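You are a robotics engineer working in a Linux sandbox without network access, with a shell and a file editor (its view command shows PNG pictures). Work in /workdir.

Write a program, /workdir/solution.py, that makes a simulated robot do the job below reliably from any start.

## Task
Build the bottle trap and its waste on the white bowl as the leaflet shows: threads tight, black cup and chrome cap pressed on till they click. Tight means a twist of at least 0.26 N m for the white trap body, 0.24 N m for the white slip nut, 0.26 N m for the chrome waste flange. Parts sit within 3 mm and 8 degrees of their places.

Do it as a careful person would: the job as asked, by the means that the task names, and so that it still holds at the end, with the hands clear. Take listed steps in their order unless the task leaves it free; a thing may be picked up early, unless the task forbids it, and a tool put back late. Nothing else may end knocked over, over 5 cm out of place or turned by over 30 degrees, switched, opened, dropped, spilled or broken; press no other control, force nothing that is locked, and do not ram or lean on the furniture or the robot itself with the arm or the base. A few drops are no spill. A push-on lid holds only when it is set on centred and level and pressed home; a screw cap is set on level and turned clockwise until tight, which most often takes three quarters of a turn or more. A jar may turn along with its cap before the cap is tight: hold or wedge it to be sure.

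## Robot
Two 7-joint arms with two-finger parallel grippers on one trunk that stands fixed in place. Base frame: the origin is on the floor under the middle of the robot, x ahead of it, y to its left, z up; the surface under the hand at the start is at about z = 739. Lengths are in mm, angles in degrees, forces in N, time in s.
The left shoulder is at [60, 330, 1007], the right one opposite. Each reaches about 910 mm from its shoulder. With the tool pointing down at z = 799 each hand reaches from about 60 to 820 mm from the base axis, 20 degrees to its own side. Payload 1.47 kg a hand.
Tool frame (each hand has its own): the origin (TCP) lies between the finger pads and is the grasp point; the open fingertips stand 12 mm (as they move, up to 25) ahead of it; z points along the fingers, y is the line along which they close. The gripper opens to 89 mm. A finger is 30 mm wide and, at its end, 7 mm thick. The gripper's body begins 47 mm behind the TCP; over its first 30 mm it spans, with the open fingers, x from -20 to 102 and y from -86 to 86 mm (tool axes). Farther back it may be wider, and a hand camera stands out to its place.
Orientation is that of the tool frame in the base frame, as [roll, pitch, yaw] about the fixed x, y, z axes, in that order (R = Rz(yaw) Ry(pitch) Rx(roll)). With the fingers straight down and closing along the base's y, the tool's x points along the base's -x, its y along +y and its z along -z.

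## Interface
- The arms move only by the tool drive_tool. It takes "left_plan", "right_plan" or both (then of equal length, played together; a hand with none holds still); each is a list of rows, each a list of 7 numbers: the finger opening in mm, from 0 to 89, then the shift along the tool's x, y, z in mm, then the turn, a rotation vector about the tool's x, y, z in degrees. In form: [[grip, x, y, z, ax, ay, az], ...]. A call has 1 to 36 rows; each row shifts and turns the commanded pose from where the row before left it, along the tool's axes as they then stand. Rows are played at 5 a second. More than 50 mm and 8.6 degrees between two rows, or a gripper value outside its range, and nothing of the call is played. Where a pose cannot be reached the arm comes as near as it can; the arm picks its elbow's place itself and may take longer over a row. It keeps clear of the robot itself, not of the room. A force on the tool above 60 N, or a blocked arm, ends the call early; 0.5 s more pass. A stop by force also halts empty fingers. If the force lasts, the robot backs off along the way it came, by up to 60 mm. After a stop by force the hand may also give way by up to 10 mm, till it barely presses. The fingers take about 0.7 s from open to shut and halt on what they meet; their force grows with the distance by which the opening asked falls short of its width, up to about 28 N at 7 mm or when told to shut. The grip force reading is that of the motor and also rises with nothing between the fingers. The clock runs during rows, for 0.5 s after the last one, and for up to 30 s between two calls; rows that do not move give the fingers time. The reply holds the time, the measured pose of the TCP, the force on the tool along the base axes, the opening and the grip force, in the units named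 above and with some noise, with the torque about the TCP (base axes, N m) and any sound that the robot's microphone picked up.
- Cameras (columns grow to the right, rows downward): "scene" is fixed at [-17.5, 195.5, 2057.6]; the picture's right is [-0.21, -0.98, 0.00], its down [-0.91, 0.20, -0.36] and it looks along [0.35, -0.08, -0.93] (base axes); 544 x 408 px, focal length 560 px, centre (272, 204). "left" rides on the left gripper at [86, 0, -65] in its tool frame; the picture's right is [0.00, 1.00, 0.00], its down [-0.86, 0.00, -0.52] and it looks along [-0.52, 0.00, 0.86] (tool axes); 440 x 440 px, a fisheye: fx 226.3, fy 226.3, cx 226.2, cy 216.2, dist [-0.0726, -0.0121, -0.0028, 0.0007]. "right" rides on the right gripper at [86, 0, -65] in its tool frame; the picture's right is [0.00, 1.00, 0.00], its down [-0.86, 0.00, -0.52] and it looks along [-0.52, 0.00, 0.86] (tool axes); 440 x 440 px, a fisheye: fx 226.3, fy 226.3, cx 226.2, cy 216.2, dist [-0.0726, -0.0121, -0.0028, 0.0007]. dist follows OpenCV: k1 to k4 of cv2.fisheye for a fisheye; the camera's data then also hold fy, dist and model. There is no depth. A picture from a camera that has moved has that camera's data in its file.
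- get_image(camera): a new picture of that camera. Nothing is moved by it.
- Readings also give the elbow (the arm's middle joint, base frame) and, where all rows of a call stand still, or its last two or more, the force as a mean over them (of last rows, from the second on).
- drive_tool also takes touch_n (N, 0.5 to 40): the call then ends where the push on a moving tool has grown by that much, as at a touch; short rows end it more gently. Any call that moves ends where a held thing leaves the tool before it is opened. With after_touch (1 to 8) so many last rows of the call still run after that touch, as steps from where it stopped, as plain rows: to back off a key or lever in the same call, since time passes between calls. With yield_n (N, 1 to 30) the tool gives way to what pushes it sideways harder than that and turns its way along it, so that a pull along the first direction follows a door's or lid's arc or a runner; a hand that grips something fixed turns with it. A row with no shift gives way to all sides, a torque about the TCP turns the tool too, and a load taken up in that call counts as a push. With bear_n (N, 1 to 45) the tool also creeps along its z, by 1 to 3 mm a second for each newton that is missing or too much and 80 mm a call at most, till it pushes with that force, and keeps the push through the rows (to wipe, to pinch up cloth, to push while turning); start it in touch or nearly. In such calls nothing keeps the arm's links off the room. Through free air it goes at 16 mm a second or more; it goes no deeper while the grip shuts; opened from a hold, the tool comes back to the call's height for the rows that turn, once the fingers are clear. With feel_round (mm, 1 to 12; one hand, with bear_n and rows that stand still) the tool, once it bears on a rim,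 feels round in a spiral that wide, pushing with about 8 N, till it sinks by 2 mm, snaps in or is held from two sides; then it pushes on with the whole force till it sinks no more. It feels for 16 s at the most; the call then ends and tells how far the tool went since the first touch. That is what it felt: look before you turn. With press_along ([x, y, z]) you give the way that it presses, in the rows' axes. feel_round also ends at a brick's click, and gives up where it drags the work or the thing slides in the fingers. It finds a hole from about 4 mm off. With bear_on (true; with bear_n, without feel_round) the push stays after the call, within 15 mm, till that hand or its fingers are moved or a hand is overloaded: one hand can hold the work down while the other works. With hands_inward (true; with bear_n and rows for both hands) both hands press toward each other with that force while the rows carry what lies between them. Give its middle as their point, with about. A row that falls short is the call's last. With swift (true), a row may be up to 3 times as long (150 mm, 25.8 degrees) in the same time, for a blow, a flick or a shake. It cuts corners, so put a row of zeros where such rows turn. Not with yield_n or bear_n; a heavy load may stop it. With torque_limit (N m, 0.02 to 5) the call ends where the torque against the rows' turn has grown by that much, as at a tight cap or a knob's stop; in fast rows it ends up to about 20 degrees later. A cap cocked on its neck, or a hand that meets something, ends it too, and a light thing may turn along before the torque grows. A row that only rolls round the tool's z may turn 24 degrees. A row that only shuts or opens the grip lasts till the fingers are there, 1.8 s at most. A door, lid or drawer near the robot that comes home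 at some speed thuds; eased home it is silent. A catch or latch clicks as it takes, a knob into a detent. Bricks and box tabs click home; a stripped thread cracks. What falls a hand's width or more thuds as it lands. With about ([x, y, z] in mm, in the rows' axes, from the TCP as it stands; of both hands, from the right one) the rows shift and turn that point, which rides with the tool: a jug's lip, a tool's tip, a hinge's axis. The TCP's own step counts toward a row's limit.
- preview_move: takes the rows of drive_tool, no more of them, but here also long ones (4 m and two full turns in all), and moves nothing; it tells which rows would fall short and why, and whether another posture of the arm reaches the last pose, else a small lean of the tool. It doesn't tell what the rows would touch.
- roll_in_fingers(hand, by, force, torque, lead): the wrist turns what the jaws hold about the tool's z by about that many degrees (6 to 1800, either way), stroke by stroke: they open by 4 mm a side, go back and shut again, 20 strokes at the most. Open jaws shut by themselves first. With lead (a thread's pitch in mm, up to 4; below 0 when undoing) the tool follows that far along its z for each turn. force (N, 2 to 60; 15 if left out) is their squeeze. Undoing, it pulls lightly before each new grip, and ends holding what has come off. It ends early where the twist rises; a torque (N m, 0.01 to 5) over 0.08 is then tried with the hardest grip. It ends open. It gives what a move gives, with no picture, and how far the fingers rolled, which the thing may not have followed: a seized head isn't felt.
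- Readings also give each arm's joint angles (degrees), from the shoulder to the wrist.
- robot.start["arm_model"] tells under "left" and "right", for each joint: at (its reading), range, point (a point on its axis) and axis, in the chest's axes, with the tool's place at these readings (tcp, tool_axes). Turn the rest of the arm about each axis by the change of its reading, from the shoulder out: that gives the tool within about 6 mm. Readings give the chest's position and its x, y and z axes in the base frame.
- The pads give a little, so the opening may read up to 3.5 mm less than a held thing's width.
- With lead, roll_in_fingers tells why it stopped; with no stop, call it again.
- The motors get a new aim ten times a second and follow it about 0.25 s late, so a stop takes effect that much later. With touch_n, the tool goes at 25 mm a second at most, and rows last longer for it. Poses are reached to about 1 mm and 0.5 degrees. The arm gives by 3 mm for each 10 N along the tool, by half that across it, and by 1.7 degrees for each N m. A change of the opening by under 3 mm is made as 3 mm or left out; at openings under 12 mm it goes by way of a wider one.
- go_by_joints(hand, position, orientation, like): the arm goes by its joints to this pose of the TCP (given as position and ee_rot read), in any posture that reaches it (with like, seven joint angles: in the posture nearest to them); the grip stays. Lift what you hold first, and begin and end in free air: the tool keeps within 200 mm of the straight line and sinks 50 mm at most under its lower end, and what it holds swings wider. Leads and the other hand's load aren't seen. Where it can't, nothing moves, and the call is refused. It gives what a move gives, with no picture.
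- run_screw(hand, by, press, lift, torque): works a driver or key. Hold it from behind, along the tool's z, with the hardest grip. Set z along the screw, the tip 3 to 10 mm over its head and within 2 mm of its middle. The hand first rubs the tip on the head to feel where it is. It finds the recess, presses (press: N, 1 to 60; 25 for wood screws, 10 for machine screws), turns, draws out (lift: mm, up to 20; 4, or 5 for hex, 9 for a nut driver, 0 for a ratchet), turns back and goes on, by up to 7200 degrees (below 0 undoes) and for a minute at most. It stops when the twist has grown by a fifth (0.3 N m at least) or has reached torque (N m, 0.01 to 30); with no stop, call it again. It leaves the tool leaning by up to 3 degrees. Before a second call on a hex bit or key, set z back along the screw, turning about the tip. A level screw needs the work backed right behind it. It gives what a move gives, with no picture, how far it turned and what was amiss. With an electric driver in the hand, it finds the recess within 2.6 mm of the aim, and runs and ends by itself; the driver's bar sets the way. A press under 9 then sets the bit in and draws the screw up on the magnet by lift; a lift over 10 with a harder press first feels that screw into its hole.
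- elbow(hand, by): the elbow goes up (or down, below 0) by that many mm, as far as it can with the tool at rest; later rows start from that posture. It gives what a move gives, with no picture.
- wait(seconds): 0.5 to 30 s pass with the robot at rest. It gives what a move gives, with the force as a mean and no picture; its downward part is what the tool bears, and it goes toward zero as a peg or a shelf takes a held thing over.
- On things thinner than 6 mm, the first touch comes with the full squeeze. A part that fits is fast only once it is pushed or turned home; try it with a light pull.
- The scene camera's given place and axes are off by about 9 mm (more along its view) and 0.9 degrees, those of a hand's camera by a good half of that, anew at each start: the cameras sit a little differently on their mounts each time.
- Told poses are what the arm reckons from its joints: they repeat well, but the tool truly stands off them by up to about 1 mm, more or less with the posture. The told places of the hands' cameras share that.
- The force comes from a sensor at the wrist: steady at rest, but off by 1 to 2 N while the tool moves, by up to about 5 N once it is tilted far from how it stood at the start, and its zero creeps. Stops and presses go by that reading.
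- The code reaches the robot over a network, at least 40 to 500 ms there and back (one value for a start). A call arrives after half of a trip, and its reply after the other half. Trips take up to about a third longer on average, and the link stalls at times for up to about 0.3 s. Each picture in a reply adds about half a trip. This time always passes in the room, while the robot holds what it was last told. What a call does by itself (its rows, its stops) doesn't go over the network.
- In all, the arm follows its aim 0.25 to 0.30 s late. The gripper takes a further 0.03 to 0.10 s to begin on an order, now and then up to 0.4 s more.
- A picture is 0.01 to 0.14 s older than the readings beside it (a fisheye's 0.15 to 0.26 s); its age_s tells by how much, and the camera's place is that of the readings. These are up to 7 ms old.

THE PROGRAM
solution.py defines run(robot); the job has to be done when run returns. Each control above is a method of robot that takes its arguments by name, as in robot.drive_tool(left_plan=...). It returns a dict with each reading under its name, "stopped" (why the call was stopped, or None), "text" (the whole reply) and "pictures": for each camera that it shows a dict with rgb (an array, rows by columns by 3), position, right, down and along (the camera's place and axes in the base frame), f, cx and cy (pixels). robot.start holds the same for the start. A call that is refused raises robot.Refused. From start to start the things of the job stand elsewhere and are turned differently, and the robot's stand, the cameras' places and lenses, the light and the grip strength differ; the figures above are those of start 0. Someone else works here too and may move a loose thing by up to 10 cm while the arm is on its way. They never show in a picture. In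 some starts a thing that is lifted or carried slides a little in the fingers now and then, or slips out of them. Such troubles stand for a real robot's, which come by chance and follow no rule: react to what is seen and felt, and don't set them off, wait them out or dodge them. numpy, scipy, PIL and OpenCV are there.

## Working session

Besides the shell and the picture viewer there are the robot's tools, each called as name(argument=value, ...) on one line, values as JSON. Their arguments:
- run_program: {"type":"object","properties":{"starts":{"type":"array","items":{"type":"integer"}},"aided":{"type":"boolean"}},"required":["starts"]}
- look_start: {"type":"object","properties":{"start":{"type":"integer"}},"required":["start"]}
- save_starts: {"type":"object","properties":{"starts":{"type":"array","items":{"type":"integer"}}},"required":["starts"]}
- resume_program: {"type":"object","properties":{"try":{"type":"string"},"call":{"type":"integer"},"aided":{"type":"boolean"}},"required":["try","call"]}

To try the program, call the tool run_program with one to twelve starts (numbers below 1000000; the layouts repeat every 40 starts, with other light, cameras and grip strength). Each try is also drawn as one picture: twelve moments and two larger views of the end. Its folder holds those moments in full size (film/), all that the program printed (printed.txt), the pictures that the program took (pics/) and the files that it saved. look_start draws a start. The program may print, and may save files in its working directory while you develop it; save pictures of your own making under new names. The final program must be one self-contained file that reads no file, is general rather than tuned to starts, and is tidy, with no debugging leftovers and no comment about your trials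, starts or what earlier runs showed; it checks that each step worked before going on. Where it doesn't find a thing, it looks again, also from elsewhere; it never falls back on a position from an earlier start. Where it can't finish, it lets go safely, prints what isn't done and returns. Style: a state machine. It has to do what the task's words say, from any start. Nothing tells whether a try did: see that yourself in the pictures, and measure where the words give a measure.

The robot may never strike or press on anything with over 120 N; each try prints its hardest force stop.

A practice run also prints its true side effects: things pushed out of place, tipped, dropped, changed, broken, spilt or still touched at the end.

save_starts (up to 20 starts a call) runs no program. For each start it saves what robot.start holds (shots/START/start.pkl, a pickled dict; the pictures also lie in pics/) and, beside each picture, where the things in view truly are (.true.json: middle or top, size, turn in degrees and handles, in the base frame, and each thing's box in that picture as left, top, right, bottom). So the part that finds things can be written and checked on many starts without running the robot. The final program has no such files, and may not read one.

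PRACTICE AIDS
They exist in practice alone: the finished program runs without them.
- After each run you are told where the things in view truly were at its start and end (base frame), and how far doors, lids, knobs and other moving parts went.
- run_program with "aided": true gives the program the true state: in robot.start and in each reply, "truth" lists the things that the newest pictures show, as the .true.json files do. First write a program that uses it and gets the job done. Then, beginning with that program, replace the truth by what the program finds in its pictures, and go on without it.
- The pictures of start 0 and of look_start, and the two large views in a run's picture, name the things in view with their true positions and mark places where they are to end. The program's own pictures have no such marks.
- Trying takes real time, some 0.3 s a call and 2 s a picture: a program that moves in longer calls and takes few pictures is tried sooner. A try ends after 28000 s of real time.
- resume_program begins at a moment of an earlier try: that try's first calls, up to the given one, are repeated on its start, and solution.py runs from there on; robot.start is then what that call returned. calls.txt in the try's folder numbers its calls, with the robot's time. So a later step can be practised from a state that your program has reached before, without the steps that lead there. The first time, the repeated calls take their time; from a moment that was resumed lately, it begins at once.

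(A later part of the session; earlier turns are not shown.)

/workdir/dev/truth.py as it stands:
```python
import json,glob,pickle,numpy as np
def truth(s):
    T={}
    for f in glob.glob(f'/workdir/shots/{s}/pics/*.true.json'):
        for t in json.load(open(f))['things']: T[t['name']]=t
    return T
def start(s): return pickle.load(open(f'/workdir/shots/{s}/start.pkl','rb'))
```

```bash
cd /workdir; sed -n 1,330p src/i_build.py
```

```text
# ------------------------------------------------------- the state machine

HOVER = 16.0
MOST_SETBACKS = 8
PECKS = [radius * turn(Z * 360 * number / count)[:, 0]
         for radius, count in ((0, 2), (0.9, 5), (1.8, 9), (2.8, 12)) for number in range(count)]


class State(Enum):
    CALIBRATE = auto()
    SURVEY = auto()
    CHOOSE = auto()
    LOCATE = auto()
    GRASP = auto()
    SET_DOWN = auto()
    SET_ON = auto()
    PRESS = auto()
    SCREW = auto()
    CHECK = auto()
    INSPECT = auto()
    RECOVER = auto()
    FINISH = auto()


class Builder:
    """Each state has a method of its name, which returns the next state or raises a Setback."""

    def __init__(self, robot):
        self.link, self.bench = Link(robot), Bench()
        self.pilot = Pilot(self.link, self.bench)
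        self.bowl, _, self.body, _, _, self.nut, self.cup, *_ = self.bench.kit
        self.arm, self.part, self.views, self.destination = self.pilot.arms[0], None, [], []
        self.setbacks, self.surveys, self.is_on_stack = 0, 0, False

    def run(self):
        state = State.CALIBRATE
        while state is not None:
            try:
                state = getattr(self, state.name.lower())()
            except Setback as setback:
                print(f"{state.name}: {setback}")
                self.setbacks += 1
                self.pilot.variety = 0.5 * self.setbacks
                state = State.RECOVER if self.setbacks < MOST_SETBACKS else State.FINISH

    # Getting to know the work place

    def calibrate(self):
        """Finds the bowl, calibrates both arms on it, then finds the board and the leaflet."""
        self.bowl.pose = None
        for arm in self.pilot.arms:
            arm.calibration = Calibration()
            arm.swing_to(arm.home, arm.kinematics.solve(arm.home))
        views = [view for arm in self.pilot.arms for view in self.calibrate_arm(arm)]
        self.bench.board, self.bench.half_size = find_board(views, self.bowl.pose[:3, 3])
        self.bench.leaflet = find_leaflet(views, self.bench.board, self.bench.half_size)
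        return State.SURVEY

    def calibrate_arm(self, arm):
        """Looks at the bowl from all sides and touches its rim; returns two views of the whole table."""
        known, overviews, views, feet = self.bowl.pose, [], [], []
        for sideways in (300, 100):
            place = [510 + 25 * (self.setbacks % 3), (sideways - 50 * (self.setbacks % 2)) * arm.side, TABLE + 310]
            tool = pose(place, turn(Z * 180) @ DOWN @ turn(Y * 31))
            arm.swing_to(tool, arm.kinematics.solve(tool))
            arm.set_grip(0)
            overviews.append(arm.look())
        arm.calibration.white = np.percentile(overviews[-1].rgb, 85, axis=(0, 1))
        foot = self.spot_bowl(overviews, np.array([550, 0, self.bench.level]), (230, 230))
        for distance in (130, 80, 80, 80):
            self.bowl.pose, self.bench.level = pose(foot), foot[2]
            views.append(self.pilot.look_at(arm, foot + Z * self.bowl.shape.height, distance, views[-2:]))
            arm.calibration.mount = np.eye(4)
            feet.append(self.spot_bowl(views[-1:], foot, (35, 35)))
            foot = guess_mount(views, feet)
        _, foot = fit_mount(self.bowl, views + overviews, foot, 9)
        self.bowl.pose, self.bench.level = pose(foot), foot[2]
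        error = Z * self.press_home(self.bowl, [arm], 22)
        arm.calibration.mount = shifted(arm.calibration.mount, error @ views[0].told[:3, :3])
        score, foot = fit_mount(self.bowl, views + overviews, foot + error, 0)
        if score < 0.5:
            raise Setback(f"the {arm.name} camera's views of the bowl don't agree")
        self.bowl.pose = pose(foot) if known is None else known
        self.bench.level = self.bowl.pose[2, 3]
        arm.calibration.offset = self.bowl.pose[:3, 3] - foot
        arm.settle()
        self.pilot.park(arm)
        return overviews

    def spot_bowl(self, views, centre, reach):
        foot = find_bowl(self.bowl, views, centre, reach)
        if foot is None:
            raise Setback("the bowl isn't to be seen")
        return foot

    def survey(self):
        """Looks over the board for all loose parts; when that is repeated, also farther round it."""
        length, width = self.bench.half_size
        places = [(0.2, -0.5), (0.2, 0.5), (0.62, 0.5), (0.62, -0.5), (1.05, -0.5), (1.05, 0.5)]
        if self.surveys:
            places += [(1.5, 0.7), (1.5, -0.7), (0.9, -1.2), (0.3, -1.2), (0.9, 1.3), (1.4, 1.6), (1.9, 0)]
        views = []
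        for arm in (self.arm, self.pilot.other(self.arm)):
            eyes = [(-arm.side * x * length, y * width, 240 + 20 * (self.surveys % 3)) for x, y in places]
            views += self.pilot.look_down(arm, apply(self.bench.board, eyes))
        reach = np.array([width + 110, length + 150]) + 250 * bool(self.surveys)
        found = find_parts(self.bench.loose, views, self.bench.board[:3, 3], reach, [self.bowl.middle])
        for part, where in found.items():
            part.pose = where
        self.surveys += 1
        missing = [part for part in self.bench.loose if part.pose is None]
        if missing and (self.surveys == 1 or missing[0] is self.bench.loose[0]):
            raise Setback(f"the {missing[0].name} isn't to be seen")
        return State.CHOOSE

    def choose(self):
        """Takes the leaflet's next part, or first one that stands where the body's outlet will sweep."""
        if not self.bench.loose:
            return State.FINISH
        self.part, self.is_on_stack = self.bench.loose[0], False
        if self.part.pose is None:
            return State.SURVEY
        if self.part is self.body:
            self.part = next(filter(self.is_in_the_way, self.bench.loose[1:]), self.body)
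        return State.LOCATE

    def is_in_the_way(self, part):
        if part.pose is None:
            return False
        skin = part.skin - self.bowl.pose[:3, 3]
        return np.any((skin[:, 2] > 52) & (norm(skin[:, :2]) < 68))

    # Fetching a part

    def look_round(self, point, distance):
        views = [self.pilot.look_at(self.arm, point, distance)]
        return views + [self.pilot.look_at(self.arm, point, distance, views)]

    def locate(self):
        """Looks at the part from close by; if it has gone, searches round there."""
        part, level = self.part, self.bench.level
        self.arm = self.plan_grasp()[1]
        self.views = self.look_round(part.middle, 65 + part.shape.extent)
        score, where = refine(part, self.views, part.pose, level)
        if score > 0.6 and self.is_at(part, where, self.views[-1]):
            part.pose = where
            return State.GRASP
        taken = [other.middle for other in self.bench.kit if other is not part and other.pose is not None]
        for views in (self.views, self.views[-1:]):
            found = find_parts([part], views, np.array([*part.middle[:2], level]), (130, 130), taken)
            if found and self.is_at(part, found[part], self.views[-1]):
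                moved = apart(found[part], part.pose)[0] > 25 or len(views) == 1
                part.pose = found[part]
                if moved:
                    raise Setback(f"the {part.name} has moved")
                return State.GRASP
        part.pose = None
        raise Setback(f"the {part.name} has gone")

    @staticmethod
    def is_at(part, where, view):
        score, seen = rated_fit(part, [view], where, (1.5, 1.5, 0, 0, 0, 0), 3)
        return score > SURE and apart(seen, where)[0] < 3

    def destinations(self):
        """Where the part may go next, the best first: the state that takes it there, its poses and the way out."""
        part = self.part
        if part is self.bench.loose[0]:
            yield (State.SET_ON, [self.bench.on_stack(part.rest, yaw) for yaw in AZIMUTHS],
                   Z * max(part.entry + HOVER - part.rest, 35))
        yield self.resting_places(part.middle, 0)
        if tilt_of(part.pose) > 40:
            yield self.resting_places(part.middle, next(tilt for tilt in (*part.tilts, 90) if tilt > 40))

    def resting_places(self, near, tilt):
        attitudes = [self.part.shape.resting(angle) for angle in {tilt, -tilt}]
        places = [pose(spot, turn(Z * yaw)) @ attitude for spot in self.bench.free_spots(self.part, near)
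                  for yaw in AZIMUTHS[::2] for attitude in attitudes]
        return State.SET_DOWN, places, Z * STAND_OFF

    def way_up(self):
        if self.is_on_stack:
            return Z * max(STAND_OFF, self.bench.level + self.part.entry + HOVER - self.part.pose[2, 3])
        return STAND_OFF * (self.part.pose[:3, 2] if tilt_of(self.part.pose) < 30 else Z)

    def plan_grasp(self):
        """A grasp that suits both where the part lies and where it goes: that destination, the arm and its load."""
        part, level_enough = self.part, 0.14 + 0.3 * self.part.pose[2, 2] ** 2
        work = [part, *self.bench.stack]
        for destination in self.destinations():
            state, places, way_out = destination
            least, plan = np.inf, None
            ways = [(hold, lean) for hold in part.holds for lean in hold.leans]
            for (rank, (hold, lean)), arm in itertools.product(enumerate(ways), self.pilot.arms):
                penalty = 0.3 * rank * part.pose[2, 2] ** 2 + 0.4 * (arm is not self.arm)
                tools = [tool for tool in (part.pose @ hold.tool(azimuth, lean) for azimuth in AZIMUTHS)
                         if penalty < least and tool[2, 2] < -0.3 and abs(tool[2, 1]) < level_enough]
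                gaps = hold.clear, hold.width
                cost, tool = self.pilot.best(Room(self.bench, arm, gaps, work if self.is_on_stack else [part]),
                                             tools, self.way_up())
                if penalty + cost < least:
                    room = Room(self.bench, arm, gaps, work if state is State.SET_ON else (), [part])
                    grasp = hold.tool(90, lean) if part.shape.is_round else inverse(part.pose) @ tool
                    cost += penalty + self.pilot.best(room, places @ grasp, way_out)[0]
                    if cost < least:
                        least, plan = cost, (destination, arm, Load(part, hold, grasp, inverse(tool) @ part.pose))
            if plan:
                return plan
        raise Setback(f"there is no way to take the {part.name}")

    def grasp(self):
        """Makes sure that the part is still there, takes it and lifts it."""
        self.destination, arm, load = self.plan_grasp()
        self.arm, part, hold, way_up = arm, self.part, load.hold, self.way_up()
        self.pilot.approach(arm, part.pose @ inverse(load.in_tool), way_up, hold.clear)
        view = arm.look()
        if not self.is_on_stack:
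            if not self.is_at(part, part.pose, view):
                raise Setback(f"the {part.name} has moved")
            where = refine(part, [*self.views, view], part.pose, self.bench.level)[1]
            part.pose = pose(where[:3, 3], swing(part.pose[:3, 2], where[:3, 2]) @ part.pose[:3, :3])
        arm.reach_in(part.pose @ inverse(load.in_tool))
        arm.set_grip(hold.grip)
        load.in_tool = inverse(arm.tool) @ part.pose
        load.in_tool[1, 3] -= apply(load.in_tool, Z * hold.height)[1]
        if not arm.has(hold):
            arm.set_grip(hold.clear)
            raise Setback(f"the fingers have missed the {part.name}")
        arm.load, part.pose, self.is_on_stack, self.link.clicks = load, None, False, 0
        arm.back_out()
        self.see_load(arm.look())
        return self.destination[0]

    def see_load(self, view):
        """Measures how the part sits in the fingers."""
        arm, part, load = self.arm, self.part, self.arm.load
        if not arm.has(load.hold):
            arm.load = None
            raise Setback(f"the {part.name} has slipped out")
        guess, closing = arm.tool @ load.in_tool, arm.tool[:3, 1]
        across = unit(np.cross(closing, Z))
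        axes = np.column_stack([across, closing, np.cross(across, closing)])
        score, where = rated_fit(part, [view], guess, (1, 0.3, 0.4, 0.3, 1.5, 0.3), 4, axes=axes)
        for reach in (7, 14):
            slid_score, slid = rated_fit(part, [view], guess, (6, 0.5, 6, 1, 10, 1), reach, axes=axes)
            if slid_score > score + 0.08:
                score, where = slid_score, slid
        if score < 0.8 * SURE:
            raise Setback(f"the {part.name} isn't seen in the fingers")
        load.in_tool = inverse(arm.tool) @ where

    def carry(self, lift=None):
        """Takes the load to above its destination; returns the tool's pose down there."""
        (state, places, way_out), arm, load = self.destination, self.arm, self.arm.load
        room = Room(self.bench, arm, (load.hold.clear, load.hold.width), self.bench.stack * (state is State.SET_ON))
        tool = self.pilot.choose(f"put down the {self.part.name}", room, places @ load.grasp, way_out)
        self.pilot.approach(arm, tool, way_out if lift is None else Z * lift)
        arm.retreat = tool[:3, 3] + way_out, Z
        return tool

    def let_go(self):
        arm, load = self.arm, self.arm.load
        self.part.pose, arm.load = arm.tool @ load.in_tool, None
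        arm.set_grip(load.hold.clear)
        arm.back_out()

    def set_down(self):
        """Puts the part on a free spot of the board, to take it anew from there."""
        arm, load = self.arm, self.arm.load
        if self.destination[0] is State.SET_ON:
            self.destination = self.resting_places(arm.tool[:3, 3], 0)
        place = self.carry() @ inverse(load.grasp)
        held = arm.aim @ load.in_tool
        tool = pose(place[:3, 3], swing(held[:3, 2], place[:3, 2]) @ held[:3, :3]) @ inverse(load.in_tool)
        arm.move(shifted(tool, Z * 22), 14)
        for _ in range(2):
            if not arm.feel(shifted(tool, -Z * 4)) or arm.tool[2, 3] < tool[2, 3] + 4:
                self.let_go()
                return State.CHOOSE
        raise Setback(f"something is under the {self.part.name}")

    # Building it in

    def set_on(self):
        """Lines the part up with the stack by sight, lowers it by touch and lets go."""
        arm, part, load, support = self.arm, self.part, self.arm.load, self.bench.highest
        self.carry(part.entry + HOVER - part.rest)
        for _ in range(3):
            view = arm.look()
            self.see_load(view)
            held = arm.tool @ load.in_tool
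            seen, score = fit_pose(support.shape, [view], support.pose, (0.7, 0.7, 0.3, 0, 0, 0), 4,
                                   [(part.shape, held), *self.hiders(support)])
            if score > SURE:
                support.pose[:2, 3] = seen[:2, 3]
            lined_up = pose(self.bench.on_stack(part.entry + HOVER)[:3, 3], upright(held))
            if max(apart(held, lined_up)) < 2.5:
                break
            arm.move(lined_up @ inverse(load.in_tool), 10)
        arm.move(shifted(lined_up, Z * (4 - HOVER)) @ inverse(load.in_tool), 6)
        self.lower()
        if part.press and part.home < part.rest:
            tool = arm.aim
            arm.bear(14, tool)
            arm.bear(0, tool)
        self.is_on_stack, part.turned = True, 0.0
        self.let_go()
        return State.PRESS if part.press else State.SCREW

    def lower(self):
        """Lowers the load to its rest; where it catches, pecks round that place."""
        arm, part = self.arm, self.part
        centre, lowest, misses = arm.aim, np.inf, 0
        floor = self.bench.level + arm.aim[2, 3] - (arm.aim @ arm.load.in_tool)[2, 3]
        while misses < len(PECKS):
            x, y, _ = centre[:3, 3] + PECKS[misses]
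            if misses > 1:
                arm.play([shifted(arm.aim, Z * 2), pose([x, y, arm.aim[2, 3] + 2], centre[:3, :3])])
            arm.feel(pose([x, y, floor + part.rest - 3], centre[:3, :3]))
            height = arm.tool[2, 3] - floor
            if height < part.rest + (1.3 if misses < 6 else 3.0):
                return
            if height < lowest - 2.5:
                centre, lowest, misses = pose([x, y, 0], centre[:3, :3]), height, 0
            misses += 1
        raise Setback(f"the {part.name} doesn't go on")

    def hiders(self, part):
        return [(other.shape, other.pose) for other in self.bench.stack if other is not part]
```

```bash
cd /workdir; sed -n '331,$p' src/i_build.py
```

```text
    def press(self):
        """Presses the part home with the fingertips."""
        part = self.part
        height = self.press_home(part, self.pilot.arms, 4)
        if not -2 < height - part.home < (1.0 if part.clicks and not self.link.clicks else 2.0):
            raise Setback(f"the {part.name} stands {height - part.home:.1f} mm off its place")
        return State.CHECK

    def press_home(self, part, arms, beyond):
        """Presses on a part, harder and harder till it is home; returns its height above the board."""
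        hold, way_out = part.press, self.bench.way_over(part, part.press)
        tools = [self.bench.on_stack(part.home) @ hold.tool(azimuth, lean) for lean in hold.leans for azimuth in AZIMUTHS]
        plans = []
        for arm, rank in itertools.product(arms, range(len(hold.leans))):
            penalty = rank + (arm is not self.arm)
            if penalty < min(plans, key=first, default=[np.inf])[0]:
                room = Room(self.bench, arm, [hold.clear], self.bench.stack, [part])
                cost, tool = self.pilot.best(room, tools[rank * len(AZIMUTHS):][:len(AZIMUTHS)], way_out)
                plans.append((cost + penalty, arm, tool))
        cost, arm, tool = min(plans, key=first)
        if cost == np.inf:
            raise Setback(f"there is no way to press on the {part.name}")
        self.arm = arm
        self.pilot.approach(arm, tool, way_out, hold.clear)
        arm.settle()
        arm.move(pose([*tool[:2, 3], arm.aim[2, 3] - 5], tool[:3, :3]))
        for force in part.forces:
            for _ in range(6):
                if arm.read("contact_force")[2] < 4 and not arm.feel(shifted(tool, -Z * beyond)):
                    raise Setback(f"the fingers didn't meet the {part.name}")
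                if arm.bear(force, tool) > 0.6 * force:
                    break
            excess = arm.tool[2, 3] + PAD_GIVE * arm.read("contact_force")[2] - tool[2, 3]
            if force > part.forces[0] and excess < 0.8 and (self.link.clicks or not part.clicks):
                break
        arm.bear(0, tool)
        arm.back_out()
        return part.home + excess

    def screw(self):
        """Screws the part tight, then turns the stack so that the outlet points where it is wanted next."""
        part, wrench = self.part, Wrench(self.pilot, self.part)
        self.arm, helper = wrench.arm, self.pilot.other(wrench.arm)
        try:
            is_tight = self.screw_body(wrench) if part is self.body else self.screw_held(wrench, helper)
            if not is_tight:
                raise Setback(f"the {part.name} doesn't get tight")
            if part is self.body:
                self.point_outlet(wrench, self.way_to_helper(helper))
            elif part is self.nut:
                self.point_outlet(wrench, heading(self.bench.board[:3, 0]))
        finally:
            wrench.release()
        return State.CHECK

    def screw_body(self, wrench):
        """The bowl is held by pressing it to the board. The barrel, beside the outlet, takes the final twist."""
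        wrench.descend()
        if not self.body.turned:
            wrench.turn(self.outlet_past(heading(self.bench.board[:3, 0]) + THREAD_TURN) - 360, 26)
        wrench.run_on(22, 15)
        shortfall = -self.outlet_past(wrench.high + 18) % 180
        if wrench.high - shortfall < wrench.low + 70:
            wrench.turn(180 - shortfall)
            shortfall = 0
        wrench.go_round(wrench.high - shortfall)
        wrench.change_hold(BODY_BARREL)
        is_tight = wrench.nip(52, min(wrench.azimuth - wrench.low, 120))
        wrench.change_hold(self.body.twist)
        self.see_outlet([wrench.arm.look()])
        return is_tight

    def screw_held(self, wrench, helper):
        """The other hand holds against: the body's outlet for the nut, the cup for the flange."""
        if self.part is self.nut:
            hold, tools = OUTLET_HOLD, self.outlet_grasps(self.body.pose)
        else:
            hold, tools = CUP_HOLD, [self.cup.pose @ CUP_HOLD.tool(yaw, *CUP_HOLD.leans) for yaw in AZIMUTHS]
        room = Room(self.bench, helper, (hold.clear, hold.width), [self.part, *self.bench.stack])
        tool = self.pilot.choose("hold against", room, tools, back=STAND_OFF)
        self.pilot.approach(helper, tool, -STAND_OFF * tool[:3, 2], hold.clear, alone=False)
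        try:
            helper.reach_in(tool)
            helper.set_grip(0)
            if not helper.has(hold):
                raise Setback("the hand that holds against has no grip")
            wrench.descend()
            wrench.run_on(6, 90)
            is_tight = wrench.nip(4, 90)
            wrench.release()
        finally:
            helper.set_grip(hold.clear)
        self.pilot.park(helper)
        return is_tight

    @staticmethod
    def outlet_grasps(body_pose):
        return [body_pose @ OUTLET.frame @ OUTLET_HOLD.tool(180, lean) for lean in OUTLET_HOLD.leans]

    def way_to_helper(self, helper):
        """The direction in which the outlet is best held while the nut is screwed on."""
        room = Room(self.bench, helper, [OUTLET_HOLD.clear], gone=self.bench.kit[:self.bench.kit.index(self.cup)])
        tools = [tool for yaw in AZIMUTHS for tool in self.outlet_grasps(self.bench.on_stack(self.body.home, yaw))]
        return heading(-self.pilot.choose("hold the outlet", room, tools, back=STAND_OFF)[:3, 2])

    def outlet_past(self, direction):
        """How far the outlet has to turn clockwise to point in a direction."""
        return (heading(self.body.pose[:3, 0]) - direction) % 360

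    def point_outlet(self, wrench, direction):
        """Turns the whole stack, always clockwise so that no thread comes loose."""
        if abs(wrap(self.outlet_past(direction))) > 3:
            angle, before = self.outlet_past(direction), self.body.pose
            wrench.turn(angle)
            self.body.pose = turned(before, turn(-Z * angle), before[:3, 3])

    def see_outlet(self, views):
        score, where = max((rated_fit(self.body, views, self.body.pose @ pose(rotation=turn(Z * yaw)),
                                      (0.5, 0.5, 1, 0, 0, 8), 6, hiders=self.hiders(self.body))
                            for yaw in (0, -12, 12, 24)), key=first)
        if score > SURE:
            self.body.pose = where

    # Checking, and coping

    def find_on_stack(self, heights):
        """Looks for the part on the stack's axis, near some heights; returns how sure that is, and its pose."""
        part, yaw = self.part, 0 if self.part.pose is None else heading(self.part.pose[:3, 0])
        top = max(part.home + part.shape.height, self.bench.highest.home + self.bench.highest.shape.height)
        self.views = self.look_round(self.bench.on_stack(top)[:3, 3], 55)
        return max((rated_fit(part, self.views, self.bench.on_stack(height, yaw), (1.5, 1.5, 3, 2, 2, 5),
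                              hiders=self.hiders(part)) for height in heights), key=first)

    def check(self):
        """Sees that the part sits at its place, and notes where exactly that is."""
        part = self.part
        score, where = self.find_on_stack([part.home])
        if score < SURE or abs(where[2, 3] - self.bench.level - part.home) > 3 or tilt_of(where) > 8:
            raise Setback(f"the {part.name} isn't seen at its place")
        part.pose = pose([*apply(where, 2 * part.shape.middle)[:2], self.bench.level + part.home], upright(where))
        self.bench.stack.append(part)
        self.setbacks, self.surveys, self.pilot.variety, self.is_on_stack = 0, 0, 0.0, False
        return State.CHOOSE

    def inspect(self):
        """Finds out what has become of a part that was left on the stack."""
        part = self.part
        score, where = self.find_on_stack(np.arange(part.home, part.entry + 6, 6))
        if score < SURE:
            part.pose = None
            return State.CHOOSE
        part.pose = where
        if part.turned or (where[2, 3] - self.bench.level < part.rest + 3 and tilt_of(where) < 8):
            return State.PRESS if part.press else State.SCREW
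        return State.GRASP

    def recover(self):
        """Draws the hands back and picks the state to go on with."""
        for arm in self.pilot.arms:
            arm.back_out()
        if self.bench.board is None:
            return State.CALIBRATE
        if self.arm.load:
            return State.SET_DOWN
        return State.INSPECT if self.is_on_stack else State.CHOOSE

    def finish(self):
        """Puts down what is still held, takes the hands away and tells how far the job got."""
        steps = [self.set_down] * bool(self.arm.load) + [partial(self.pilot.park, arm) for arm in self.pilot.arms]
        for step in steps:
            try:
                step()
            except Setback as setback:
                print(f"FINISH: {setback}")
        missing = ", ".join(part.name for part in self.bench.loose)
        print(f"Not done, not built in: {missing}." if missing else "The bottle trap is built.")


def run(robot):
    Builder(robot).run()
```

```bash
cd /workdir; grep -v "^    \." runs/020_start1/log.txt | cut -c1-220 | head -90; echo; tail -22 runs/020_start1/log.txt | cut -c1-220
```

```text
== calibrate - 0 0s real 0
   mount 0.91 [ 2.3 -1.8  0.3] [-0.   0.   0.2] true [536.0, 88.0, 774.0] z-3 yaw-89 t0 err [-0.   0.3  1.4] t0.0 yaw0
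   pressed bowl -0.6 clicks 0
   mount 0.91 [ 2.3 -2.3  0.8] [-0.1 -0.   0.3] true [536.0, 88.0, 774.0] z-1 yaw-89 t0 err [-0.   0.3  0.8] t0.0 yaw0
   mount 0.67 [ 0.  -6.6 -6. ] [ 0.1  1.3 -0.5] true [536.0, 88.0, 774.0] z49 yaw-89 t0 err [-96.6  -5.9 -46.5] t0.0 yaw0
   pressed bowl 11.4 clicks 0
   mount 0.69 [  0.1   1.7 -16.6] [ 0.9  1.3 -0.2] true [536.0, 88.0, 774.0] z46 yaw-89 t0 err [-96.7  -5.9 -35.1] t0.0 yaw0
   board [491.   88.5 746.8] -89.0 [318. 148.] {'name': 'trap parts board', 'centre': [491.0, 88.0, 750.0], 'size': [640.0, 300.0, 25.0], 'yaw': -89.0, 'tilt': 0, 'foot_top_z': [737.0, 762.0]}
   leaflet [821.5  30.1 873.7] -69.5 455.99999999999994 {'name': 'trap leaflet', 'centre': [816.0, 55.0, 870.0], 'size': [420.0, 193.0, 265.0], 'yaw': -82.0, 'tilt': 0, 'foot_top_z': [737.0, 1003.0]}
== survey - 62 105s real 98
   found seal true [415.0, 185.0, 751.0] z-1 yaw149 t0 err [0.3 0.3 0.3] t0.0 yaw135
   found body true [489.0, 410.0, 769.0] z-25 yaw95 t95 err [ 0.1 -0.1  0.1] t94.7 yaw95 bowl yaw-89 t0 body yaw95
   found pipe true [513.0, 217.0, 794.0] z-1 yaw-176 t0 err [-0.2 -0.1  0.3] t0.0 yaw0
   found washer true [379.0, 317.0, 751.0] z-1 yaw69 t0 err [-0.1 -0.4  0.3] t0.0 yaw0
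   found nut true [439.0, 82.0, 756.0] z-1 yaw150 t0 err [ 0.2 -0.4  0.8] t0.0 yaw0 bowl yaw-89 t0 body yaw95
   found cup true [485.0, -221.0, 769.0] z-1 yaw-11 t0 err [-3.  29.9  0.8] t0.0 yaw-0
   MISSING gasket true [626.0, -175.0, 752.0] z-1 yaw158 t0
   found flange true [387.0, -44.0, 762.0] z-1 yaw-13 t0 err [ 360.3 -123.4    0.8] t0.0 yaw-0
   MISSING catcher true [486.0, -105.0, 768.0] z-1 yaw87 t0
   found cap true [387.0, -199.0, 756.0] z-1 yaw79 t0 err [-50.3 -61.   -5.5] t36.0 yaw-90
SURVEY: the yellow basin gasket isn't to be seen
== recover - 102 173s real 166
== choose - 102 173s real 166
== locate seal 102 173s real 166
   refine seal 0.89 true [415.0, 185.0, 751.0] z-1 yaw149 t0 err [0.5 0.4 0.3] t0.0 yaw135
   fit is_at seal 0.89 moved [-0.   0.1 -0. ] true [415.0, 185.0, 751.0] z-1 yaw149 t0 err [0.4 0.5 0.3] t0.0 yaw135
== grasp seal 109 196s real 183
   fit is_at seal 0.83 moved [-0.2 -0.1 -0. ] true [415.0, 185.0, 751.0] z-1 yaw149 t0 err [0.3 0.3 0.3] t0.0 yaw135
   refine seal 0.88 true [415.0, 185.0, 751.0] z-1 yaw149 t0 err [0.4 0.4 0.3] t0.0 yaw135
   fit see_load seal 0.76 moved [-0.1  0.5  0.1] true [415.0, 186.0, 800.0] z48 yaw150 t1 err [ 0.2 -0.3 -0.1] t0.3 yaw135
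   fit see_load seal 0.73 moved [ 0.1 -0.3  1.2] true [415.0, 186.0, 800.0] z48 yaw150 t1 err [ 0.4 -1.1  0.9] t0.1 yaw135
   fit see_load seal 0.73 moved [ 0.1 -0.3  1.2] true [415.0, 186.0, 800.0] z48 yaw150 t1 err [ 0.4 -1.1  0.9] t0.1 yaw135
   load left lean 0 State.SET_ON
== set_on seal 117 207s real 195
   fit see_load seal 0.34 moved [ 0.2 -0.2 -0. ] true [536.0, 88.0, 824.0] z72 yaw180 t1 err [ 0.4 -0.1  0.6] t0.5 yaw165
   fit see_load seal 0.40 moved [ 0.7 -0.7  0.7] true [536.0, 88.0, 824.0] z72 yaw180 t1 err [ 0.9 -0.6  1.3] t0.2 yaw165
   fit see_load seal 0.40 moved [ 0.7 -0.7  0.7] true [536.0, 88.0, 824.0] z72 yaw180 t1 err [ 0.9 -0.6  1.3] t0.1 yaw165
   support 0.74 [-0.1 -0.  -0. ] true [536.0, 88.0, 774.0] z-1 yaw-89 t0 err [-0.2  0.3  0.8] t0.0 yaw0
== press seal 126 220s real 215
   pressed seal -0.3 clicks 0
== check seal 136 237s real 246
   fit find_on_stack seal 0.76 moved [-0.4  0.2 -0.3] true [536.0, 89.0, 801.0] z49 yaw180 t0 err [-0.6 -0.5  0. ] t0.3 yaw165
== choose seal 142 244s real 252
== locate body 142 244s real 252
   refine body 0.85 true [489.0, 410.0, 769.0] z-25 yaw95 t95 err [-0.2 -0.2 -0.6] t95.1 yaw95 bowl yaw-89 t0 body yaw95
   fit is_at body 0.86 moved [-0.  0. -0.] true [489.0, 410.0, 769.0] z-25 yaw95 t95 err [-0.2 -0.2 -0.6] t95.1 yaw95 bowl yaw-89 t0 body yaw95
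== grasp body 149 256s real 263
   fit is_at body 0.79 moved [-1.1  0.1  0. ] true [489.0, 410.0, 769.0] z-25 yaw95 t95 err [-1.3 -0.1 -0.6] t95.1 yaw95 bowl yaw-89 t0 body yaw95
   refine body 0.83 true [489.0, 410.0, 769.0] z-25 yaw95 t95 err [-0.2 -0.1 -0.1] t95.0 yaw95 bowl yaw-89 t0 body yaw95
   fit see_load body 0.44 moved [-0.1  0.   0.1] true [489.0, 410.0, 816.0] z23 yaw95 t95 err [ 0.2 -0.4  0.4] t94.8 yaw95 bowl yaw-89 t0 body yaw95
   fit see_load body 0.67 moved [-1.3 -0.7 -5.7] true [489.0, 410.0, 816.0] z23 yaw95 t95 err [-0.6 -0.9 -2.4] t90.7 yaw93 bowl yaw-89 t0 body yaw95
   fit see_load body 0.51 moved [-1.2 -0.7 -5.7] true [489.0, 410.0, 816.0] z23 yaw95 t95 err [-0.4 -0.9 -2.4] t90.7 yaw93 bowl yaw-89 t0 body yaw95
   load left lean 75 State.SET_ON
== set_on body 158 272s real 281
SET_ON: go_by_joints was refused: it found no way there; nothing moved
== recover body 160 277s real 288
== set_down body 160 277s real 288
go_by_joints was refused: it found no way there; nothing moved
RESULT setbacks built 1 t=277 real=290 survey(-)@102: the yellow basin gasket isn't to be seen | set_on(body)@160: go_by_joints was refused: it found no way there; nothing moved | set_down(body)@160: go_by_joints was ref

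   refine body 0.85 true [489.0, 410.0, 769.0] z-25 yaw95 t95 err [-0.2 -0.2 -0.6] t95.1 yaw95 bowl yaw-89 t0 body yaw95
   fit is_at body 0.86 moved [-0.  0. -0.] true [489.0, 410.0, 769.0] z-25 yaw95 t95 err [-0.2 -0.2 -0.6] t95.1 yaw95 bowl yaw-89 t0 body yaw95
== grasp body 149 256s real 263
    . 150 259s l set_grip<go 1 [490.4 396.4 900.5] F [ 0.4  0.2 -0.5] Tz -0.01 g 62.0  j3=-4
    . 151 262s l go<approach J [534.6 400.6 830.1] F [ 0.5  0.1 -0.6] Tz -0.01 g 62.0 dq0 j3=0
   fit is_at body 0.79 moved [-1.1  0.1  0. ] true [489.0, 410.0, 769.0] z-25 yaw95 t95 err [-1.3 -0.1 -0.6] t95.1 yaw95 bowl yaw-89 t0 body yaw95
   refine body 0.83 true [489.0, 410.0, 769.0] z-25 yaw95 t95 err [-0.2 -0.1 -0.1] t95.0 yaw95 bowl yaw-89 t0 body yaw95
    . 154 266s l reach_in<grasp 10 [534.7 400.7 783. ] F [ 0.5  0.  -0.4] Tz -0.01 g 62.0  j3=0
    . 155 268s l set_grip<grasp 1 [534.5 400.5 783.1] F [ 0.4  0.1 -0.4] Tz 0.00 g 41.6  j3=0
    . 156 270s l back_out<grasp 4 [535.1 400.5 830.9] F [ 0.5  0.  -1. ] Tz -0.02 g 41.6  j3=0
   fit see_load body 0.44 moved [-0.1  0.   0.1] true [489.0, 410.0, 816.0] z23 yaw95 t95 err [ 0.2 -0.4  0.4] t94.8 yaw95 bowl yaw-89 t0 body yaw95
   fit see_load body 0.67 moved [-1.3 -0.7 -5.7] true [489.0, 410.0, 816.0] z23 yaw95 t95 err [-0.6 -0.9 -2.4] t90.7 yaw93 bowl yaw-89 t0 body yaw95
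   fit see_load body 0.51 moved [-1.2 -0.7 -5.7] true [489.0, 410.0, 816.0] z23 yaw95 t95 err [-0.4 -0.9 -2.4] t90.7 yaw93 bowl yaw-89 t0 body yaw95
   load left lean 75 State.SET_ON
== set_on body 158 272s real 281
    . 159 274s l go<approach 4 [450.3 388.2 915.8] F [ 0.5  0.  -0.9] Tz -0.02 g 41.6  j3=0
    . 160 277s l go<approach J [ 636.7  369.3 1006.3] F [ 0.4  0.3 -1.5] Tz 0.00 g 41.2 dq2 j3=2
SET_ON: go_by_joints was refused: it found no way there; nothing moved
== recover body 160 277s real 288
== set_down body 160 277s real 288
go_by_joints was refused: it found no way there; nothing moved
RESULT setbacks built 1 t=277 real=290 survey(-)@102: the yellow basin gasket isn't to be seen | set_on(body)@160: go_by_joints was refused: it found no way there; nothing moved | set_down(body)@160: go_by_joints was ref
```

```bash
cd /workdir; cat dev/mock.py dev/lib.py dev/sub.py; cat dev/allmock.sh
```

```text
import lib
from lib import *
from truth import truth,start
import traceback
def true_pose(p,t,bench):
    c=np.array(t['centre']); sh=p.shape
    if 'body' in p.name:
        Rs=[turn(Z*t['yaw'])@turn(Y*10)@turn(X*t['tilt']*s) for s in (1,-1)]; R=Rs[int(c[0])%2]
        W=pose(c-R@[14,0,42],R)
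    elif t['tilt']<3: return pose([c[0],c[1],t['foot_top_z'][0]])
    else:
        Ws=[pose(c-(R:=turn(Z*y)@turn(X*t['tilt']))@sh.middle,R) for y in range(0,360,10)]
        W=max(Ws,key=lambda W:(lambda s:(s[:,2]-bench.floor(s)).min())(apply(W,sh.skin)))
    s=apply(W,sh.skin); return shifted(W,-Z*min(0,(s[:,2]-bench.floor(s)).min()))
class Mock:
    class Refused(Exception): pass
    def __init__(s,n):
        s.start=start(n); s.r=dict(s.start); s.t=0; s.calls=0; s.pics=0; T=truth(n); s.T=T
        s.foot=np.array(T['white trap bowl']['centre'])-Z*28; b=T['trap parts board']
        s.board=pose([*b['centre'][:2],s.foot[2]],turn(Z*b['yaw'])); s.w=Bench(); s.w.board=s.board; s.w.half_size=np.array([319,149.]); s.w.level=s.foot[2]
        s.P={p.name:true_pose(p,T[p.name],s.w) for p in s.w.kit}
        l=T.get('trap leaflet') or dict(centre=apply(s.board,[0,300,0]),yaw=b['yaw'])
        g=np.mgrid[-222:223:12,0:340:12,0:1].reshape(3,-1).T
        s.leaf=apply(pose([*l['centre'][:2],s.foot[2]-9],turn(Z*l['yaw']))@pose([0,-96,0],turn(X*54)),g)
    def bind(s,B):
        s.B=B; s.aim={a.name:a.told_tool for a in B.pilot.arms}; s.A={a.name:a for a in B.pilot.arms}
    def put(s,h,P,q,stop=None,F=0,tq=0):
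        s.r=dict(s.r); s.calls+=1; s.t+=.7
        s.r.update({h+'_position':P[:3,3].tolist(),h+'_ee_rot':Rotation.from_matrix(P[:3,:3]).as_euler('xyz',degrees=True).tolist(),h+'_joint angles':q.tolist(),'stopped':stop,'text':'heard: snap' if F>25 else '',h+'_contact_force':[0,0,F],h+'_wrist_torque':[0,0,tq]}); return s.r
    def wait(s,seconds): s.t+=.7; s.calls+=1; return dict(s.r,stopped=None)
    def get_image(s,camera):
        s.pics+=1; s.calls+=1; P=s.A[camera].told_tool; p=dict(s.start['pictures'][camera]); R=P[:3,:3]
        p.update(position=apply(P,CAMERA),right=R@Y,down=R@[-.857,0,-.515],along=R@[-.515,0,.857]); return dict(text='',pictures={camera:p})
    def go_by_joints(s,hand,position,orientation,like):
        P=pose(position,Rotation.from_euler('xyz',orientation,degrees=True).as_matrix()); s.aim[hand]=P; s.t+=1+np.abs(like-s.A[hand].joints).max()/60; return s.put(hand,P,np.array(like))
    def depth(s,a,P):
        B=s.B; p=B.part; st=B.state
        if a is not B.arm: return -9
        if st=='set_on' and a.load: return s.foot[2]+p.rest-(P@a.load.in_tool)[2,3] if norm((P@a.load.in_tool)[:2,3]-s.foot[:2])<5 else -9
        if st in('set_down','finish') and a.load: return s.foot[2]-apply(P@a.load.in_tool,p.shape.skin)[:,2].min()
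        if st in('press','calibrate'):
            p=p or B.bowl; return s.foot[2]+p.home+p.shape.height-(apply(P,[-12,0,fingertip(a.gap)-3])[2]-3)
        return -9
    def drive_tool(s,left_plan=None,right_plan=None,touch_n=None,torque_limit=None):
        h='left' if left_plan else 'right'; a=s.A[h]; q=a.joints; stop=None; tq=0; ang=0
        assert len(left_plan or right_plan)<=36
        for row in left_plan or right_plan:
            assert norm(np.array(row[1:4]))<=50 and (norm(np.array(row[4:]))<=8.6 or (row[1:6]==[0]*5 and abs(row[6])<=24)),row
            old=s.aim[h]; s.aim[h]=P=old@pose(row[1:4],turn(row[4:])); s.t+=max(.2,norm(np.array(row[1:4]))/25*bool(touch_n)); g=row[0]
            k=a.kinematics; st=k.strain; k.strain=lambda j:0; q2=k.solve(P,q); del k.strain
            if q2 is None: print('  UNREACH',s.B.state,h,P[:3,3]); q2=q
            if np.any(q2<k.low) or np.any(q2>k.high): print('  LIMIT',s.B.state,q2)
            q=q2; ang+=wrap(heading(old[:3,1])-heading(P[:3,1]))
            if s.B.state=='screw' and a is s.B.arm and g==0 and not s.pointing: tq=.03+max(0,s.B.part.turned+ang-1130)*.05
            if touch_n and s.depth(a,P)>0: stop='as was asked'; break
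            if torque_limit and tq>torque_limit: stop='asked'; break
        d=max(0,s.depth(a,P)); P=shifted(P,Z*d*(1 if stop else .945))
        if stop: s.aim[h]=P; d=0
        if g==0 and s.r[h+'_finger_gap']>0:
            g=s.width.get(h,0)
        s.r[h+'_finger_gap']=g
        return s.put(h,P,q,stop,d*2.2,tq)
def main(n,verbose=False):
    M=Mock(n); M.pointing=False; L=vars(lib)
    L['find_bowl']=lambda *a:M.foot.copy(); L['guess_mount']=lambda *a:M.foot.copy(); L['fit_mount']=lambda *a:(.9,M.foot.copy())
    L['find_board']=lambda *a:(M.board,np.array([319,149.])); L['find_leaflet']=lambda *a:M.leaf
    L['find_parts']=lambda parts,*a:{p:M.P[p.name] if p.pose is None else p.pose for p in parts}
    L['refine']=L['rated_fit']=lambda p,v,g,*a,**k:(.9,g); L['fit_pose']=lambda p,v,g,*a,**k:(g,.9)
    B=Builder(M); M.bind(B); notes=[]; M.width={}
    def has(a,hold):
        if a.grip==0: M.width[a.name]=M.r[a.name+'_finger_gap']=a.link.readings[a.name+'_finger_gap']=hold.width
        return True
    Arm.has=has
    def route(room,starts,ends):
        try: return Pilot._route(room,starts,ends)
        except Setback:
            if verbose:
                a=room.arm; print('ROUTE',B.state,'from',a.tool[:3,3],a.joints,'clear',room.clearance(a.tool,a.joints),'foot',M.foot)
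                for n,l in (('start',starts),('end',ends)):
                    for d,P,q in l[:8]: print('   ',n,d,P[:3,3],q)
            raise
    B.pilot._route=route
    po=B.point_outlet
    def point(*a):
        M.pointing=True; po(*a); M.pointing=False
    B.point_outlet=point
    for st in State:
        def w(name=st.name.lower(),f=getattr(B,st.name.lower())):
            B.state=name; t0=time.process_time(); c0=M.calls; s0=M.t
            if not B.arm.load: M.width={}
            try: r=f()
            except Setback as e:
                if verbose: traceback.print_exc(limit=-5)
                notes.append(f'!{name}({B.part and B.part.name.split()[-1]}): {e}'); raise
            finally:
                if verbose: print(name,B.part and B.part.name,B.arm.name,'cpu %.1f calls %d t %.0f'%(time.process_time()-t0,M.calls-c0,M.t-s0))
            if name=='grasp': l=B.arm.load; notes.append('%s:%s%d%s'%(B.part.name.split()[-1],B.arm.name[0],angle_between(l.grasp[:3,2],-Z)*np.sign(l.grasp[2,0])+.01,'*' if r is State.SET_DOWN else ''))
            return r
        setattr(B,st.name.lower(),w)
    t0=time.process_time(); L['print']=lambda *a:None
    B.run()
    seen=[]; [seen.append(x) for x in notes if x not in seen]
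    print(n,'OK' if not B.bench.loose else 'FAIL','cpu %.0f t %.0f calls %d pics %d'%(time.process_time()-t0,M.t,M.calls,M.pics),' '.join(seen),flush=True)
    return B,M
if __name__=='__main__':
    v='-v' in sys.argv
    for n in sys.argv[1:]:
        if n!='-v': main(int(n),v)
# loads the sources into one namespace
import glob,sys,pickle,time,os
_src=''.join(open(f).read() for f in sorted(glob.glob('/workdir/src/*.py')))
open('/tmp/all_src.py','w').write(_src)
exec(compile(_src,'/tmp/all_src.py','exec'))
np.set_printoptions(precision=2,suppress=True,linewidth=170)
cv2.setNumThreads(1)
def overlay(view,items,scale=4,half=60,hiders=()):
    c=view.project(apply(items[0][1],items[0][0].middle)); x0,y0=int(c[0])-half,int(c[1])-half
    M=np.array([[1/scale,0,x0],[0,1/scale,y0]])
    im=cv2.warpAffine(view.rgb,M,(2*half*scale,2*half*scale),flags=cv2.WARP_INVERSE_MAP|cv2.INTER_CUBIC)
    im=(255*(im.clip(0,255)/255)**.75).astype(np.uint8)
    for sh,P in items:
        m=EdgeMatch(view,sh,inverse(view.camera)@P,2,hiders)
        if not m.count: continue
        for p,o in zip(m.pixels,m.outline):
            cv2.circle(im,(int(round((p[0]-x0)*scale)),int(round((p[1]-y0)*scale))),1,(255,0,0) if o else (0,255,255),-1)
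    return im
def save(ims,cols,f='/workdir/dev/v.png'):
    ims=list(ims)
    while len(ims)%cols: ims.append(0*ims[0])
    cv2.imwrite(f,np.vstack([np.hstack(ims[i:i+cols]) for i in range(0,len(ims),cols)])[...,::-1])
def sub(f,a,b,n=1):
    f='/workdir/src/'+f if '/' not in f else f
    s=open(f).read(); assert a in s,(f,a); open(f,'w').write(s.replace(a,b) if n==0 else s.replace(a,b,n))
def cut(f,a,b,new):
    "replaces from a up to (not including) b"
    f='/workdir/src/'+f
    s=open(f).read(); i=s.index(a); j=s.index(b,i+1) if b else len(s); open(f,'w').write(s[:i]+new+s[j:])
cd /workdir/dev; export OMP_NUM_THREADS=1
python3 mock.py $(seq 0 2 39) > /tmp/m1 2>&1 &
python3 mock.py $(seq 1 2 39) > /tmp/m2 2>&1; wait
cat /tmp/m1 /tmp/m2 | sort -n | sed -E 's/ (seal|pipe|nut|cup|gasket|flange|catcher|cap):[lr]0( |$)/ /g; s/ (seal|pipe|nut|cup|gasket|flange|catcher|cap):[lr]0( |$)/ /g; s/washer:[lr]45 //' | cut -c1-420
```

```bash
cd /workdir; grep -v "^    \." runs/020_start3/log.txt | cut -c1-220 | head -90; echo; tail -12 runs/020_start3/log.txt | cut -c1-220
```

```text
== calibrate - 0 0s real 0
   mount 0.90 [3.3 5.1 1.9] [0.3 0.5 0. ] true [670.0, 65.0, 780.0] z-3 yaw-83 t0 err [-0.4  1.5  4. ] t0.0 yaw0
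   pressed bowl -3.7 clicks 0
   mount 0.90 [3.2 2.7 5.1] [0.2 0.5 0.2] true [670.0, 65.0, 780.0] z-4 yaw-82 t0 err [0.5 1.1 0.3] t0.0 yaw0
   mount 0.90 [-1.4  0.3 -5.4] [-0.6  0.2 -0.1] true [670.0, 65.0, 780.0] z11 yaw-82 t0 err [ 1.5  1.4 -5.2] t0.0 yaw0
   pressed bowl 5.3 clicks 0
   mount 0.92 [ -1.6   3.2 -10.1] [-0.5  0.3  0.2] true [670.0, 66.0, 780.0] z5 yaw-82 t0 err [ 0.4 -0.4  0.1] t0.0 yaw0
   board [625.8  60.8 752.3] -83.25 [319. 148.] {'name': 'trap parts board', 'centre': [626.0, 60.0, 755.0], 'size': [640.0, 300.0, 25.0], 'yaw': -83.0, 'tilt': 0, 'foot_top_z': [743.0, 768.0]}
   leaflet [890.4  74.4 879.2] -84.75 480.0 {'name': 'trap leaflet', 'centre': [911.0, 71.0, 875.0], 'size': [420.0, 193.0, 265.0], 'yaw': -84.0, 'tilt': 0, 'foot_top_z': [743.0, 1008.0]}
== survey - 63 110s real 95
   found seal true [464.0, 68.0, 754.0] z-11 yaw-171 t17 err [ 0.6  0.1 -0.1] t17.2 yaw-89
   found body true [694.0, 417.0, 770.0] z-32 yaw144 t105 err [ 0.  -0.   0.1] t104.2 yaw144 bowl yaw-82 t0 body yaw144
   found pipe true [691.0, 184.0, 799.0] z-0 yaw-83 t0 err [ 0.8 -0.1  0.8] t0.0 yaw0
   found washer true [691.0, 265.0, 756.0] z-0 yaw22 t0 err [0.1 0.6 0.8] t0.0 yaw0
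   found nut true [505.0, 173.0, 762.0] z-0 yaw-76 t0 err [0.6 0.1 0.3] t0.0 yaw0 bowl yaw-82 t0 body yaw144
   found cup true [742.0, -4.0, 775.0] z-0 yaw-12 t0 err [0.5 1.1 0.3] t0.0 yaw0
   found gasket true [513.0, -148.0, 757.0] z-0 yaw73 t0 err [0.2 0.7 0.8] t0.0 yaw0
   found flange true [540.0, -56.0, 768.0] z-0 yaw0 t0 err [-0.   0.3  0.3] t0.0 yaw0
   found catcher true [627.0, -225.0, 774.0] z-0 yaw-175 t0 err [0.1 0.9 0.3] t0.0 yaw-180
   found cap true [650.0, -118.0, 761.0] z-0 yaw-87 t0 err [0.9 0.2 0.8] t0.0 yaw0
== choose - 102 166s real 158
== locate seal 102 166s real 158
   refine seal 0.89 true [464.0, 68.0, 754.0] z-11 yaw-171 t17 err [ 0.8  0.5 -0.5] t16.9 yaw-89
   fit is_at seal 0.88 moved [-0.   0.2 -0. ] true [464.0, 68.0, 754.0] z-11 yaw-171 t17 err [ 0.8  0.7 -0.5] t16.9 yaw-89
== grasp seal 109 188s real 175
   fit is_at seal 0.87 moved [-0.1  0.1  0. ] true [464.0, 68.0, 754.0] z-11 yaw-171 t17 err [ 0.7  0.6 -0.5] t16.9 yaw-89
   refine seal 0.88 true [464.0, 68.0, 754.0] z-11 yaw-171 t17 err [ 0.8  0.5 -0.5] t17.1 yaw-89
   fit see_load seal 0.77 moved [0.2 0.7 0.2] true [451.0, 66.0, 800.0] z35 yaw-172 t17 err [ 0.9  1.2 -0.5] t17.1 yaw-89
   fit see_load seal 0.81 moved [-0.5 -0.4  1.3] true [451.0, 66.0, 800.0] z35 yaw-172 t17 err [0.3 0.2 0.7] t16.8 yaw-90
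   fit see_load seal 0.81 moved [-0.5 -0.4  1.3] true [451.0, 66.0, 800.0] z35 yaw-172 t17 err [0.3 0.2 0.7] t16.8 yaw-90
   load left lean 0 State.SET_ON
== set_on seal 117 201s real 189
   fit see_load seal 0.74 moved [-0.1  0.   0.1] true [671.0, 66.0, 829.0] z72 yaw-97 t1 err [-0.4  0.4  0.2] t0.3 yaw-15
   fit see_load seal 0.76 moved [ 0.7 -0.5  1.3] true [671.0, 66.0, 829.0] z72 yaw-97 t1 err [ 0.4 -0.1  1.4] t0.6 yaw-15
   fit see_load seal 0.75 moved [ 0.7 -0.5  1.2] true [671.0, 66.0, 829.0] z72 yaw-97 t1 err [ 0.3 -0.1  1.4] t0.5 yaw-15
   support 0.82 [-0.2  0.2  0. ] true [670.0, 66.0, 780.0] z-0 yaw-82 t0 err [0.4 0.2 0.3] t0.0 yaw0
== press seal 128 218s real 213
   pressed seal -0.1 clicks 0
== check seal 138 236s real 256
   fit find_on_stack seal 0.84 moved [-0.7  0.1 -0.7] true [669.0, 66.0, 806.0] z50 yaw-98 t0 err [0.7 0.4 0.1] t0.5 yaw-15
== choose seal 144 243s real 262
== locate body 144 243s real 262
   refine body 0.89 true [694.0, 417.0, 770.0] z-32 yaw144 t105 err [-0.3  0.2 -0.1] t104.2 yaw144 bowl yaw-83 t0 body yaw144
   fit is_at body 0.88 moved [-0.  -0.1 -0. ] true [694.0, 417.0, 770.0] z-32 yaw144 t105 err [-0.3  0.1 -0.1] t104.2 yaw144 bowl yaw-83 t0 body yaw144
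== grasp body 151 253s real 271
   fit is_at body 0.83 moved [-0.6 -0.3  0. ] true [694.0, 417.0, 770.0] z-32 yaw144 t105 err [-0.9 -0.1 -0.1] t104.2 yaw144 bowl yaw-83 t0 body yaw144
   refine body 0.86 true [694.0, 417.0, 770.0] z-32 yaw144 t105 err [-0.4  0.2  0.2] t104.4 yaw144 bowl yaw-83 t0 body yaw144
   fit see_load body 0.19 moved [ 0.1 -0.1 -0. ] true [694.0, 416.0, 817.0] z15 yaw144 t105 err [-0.2  0.9  0.8] t104.4 yaw144 bowl yaw-83 t0 body yaw144
   fit see_load body 0.19 moved [-0.3 -0.5  1.1] true [694.0, 416.0, 817.0] z15 yaw144 t105 err [-0.7  0.2  1.2] t105.4 yaw144 bowl yaw-83 t0 body yaw144
   fit see_load body 0.19 moved [-0.4 -0.6  1.1] true [694.0, 416.0, 817.0] z15 yaw144 t105 err [-0.8  0.2  1.2] t105.4 yaw145 bowl yaw-83 t0 body yaw144
GRASP: the white trap body isn't seen in the fingers
== recover body 161 270s real 288
== set_down body 161 270s real 288
SET_DOWN: there is no way to put down the white trap body
== recover body 161 270s real 288
== set_down body 161 270s real 288
there is no way to put down the white trap body
RESULT setbacks built 1 t=270 real=288 grasp(body)@161: the white trap body isn't seen in the fingers | set_down(body)@161: there is no way to put down the white trap body | set_down(body)@161: there is no way to put dow

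    . 159 268s l back_out<grasp 4 [729.7 439.8 825.2] F [-0.4  0.5  0. ] Tz 0.00 g 41.3  j3=-1
   fit see_load body 0.19 moved [ 0.1 -0.1 -0. ] true [694.0, 416.0, 817.0] z15 yaw144 t105 err [-0.2  0.9  0.8] t104.4 yaw144 bowl yaw-83 t0 body yaw144
   fit see_load body 0.19 moved [-0.3 -0.5  1.1] true [694.0, 416.0, 817.0] z15 yaw144 t105 err [-0.7  0.2  1.2] t105.4 yaw144 bowl yaw-83 t0 body yaw144
   fit see_load body 0.19 moved [-0.4 -0.6  1.1] true [694.0, 416.0, 817.0] z15 yaw144 t105 err [-0.8  0.2  1.2] t105.4 yaw145 bowl yaw-83 t0 body yaw144
GRASP: the white trap body isn't seen in the fingers
== recover body 161 270s real 288
== set_down body 161 270s real 288
SET_DOWN: there is no way to put down the white trap body
== recover body 161 270s real 288
== set_down body 161 270s real 288
there is no way to put down the white trap body
RESULT setbacks built 1 t=270 real=288 grasp(body)@161: the white trap body isn't seen in the fingers | set_down(body)@161: there is no way to put down the white trap body | set_down(body)@161: there is no way to put dow
```

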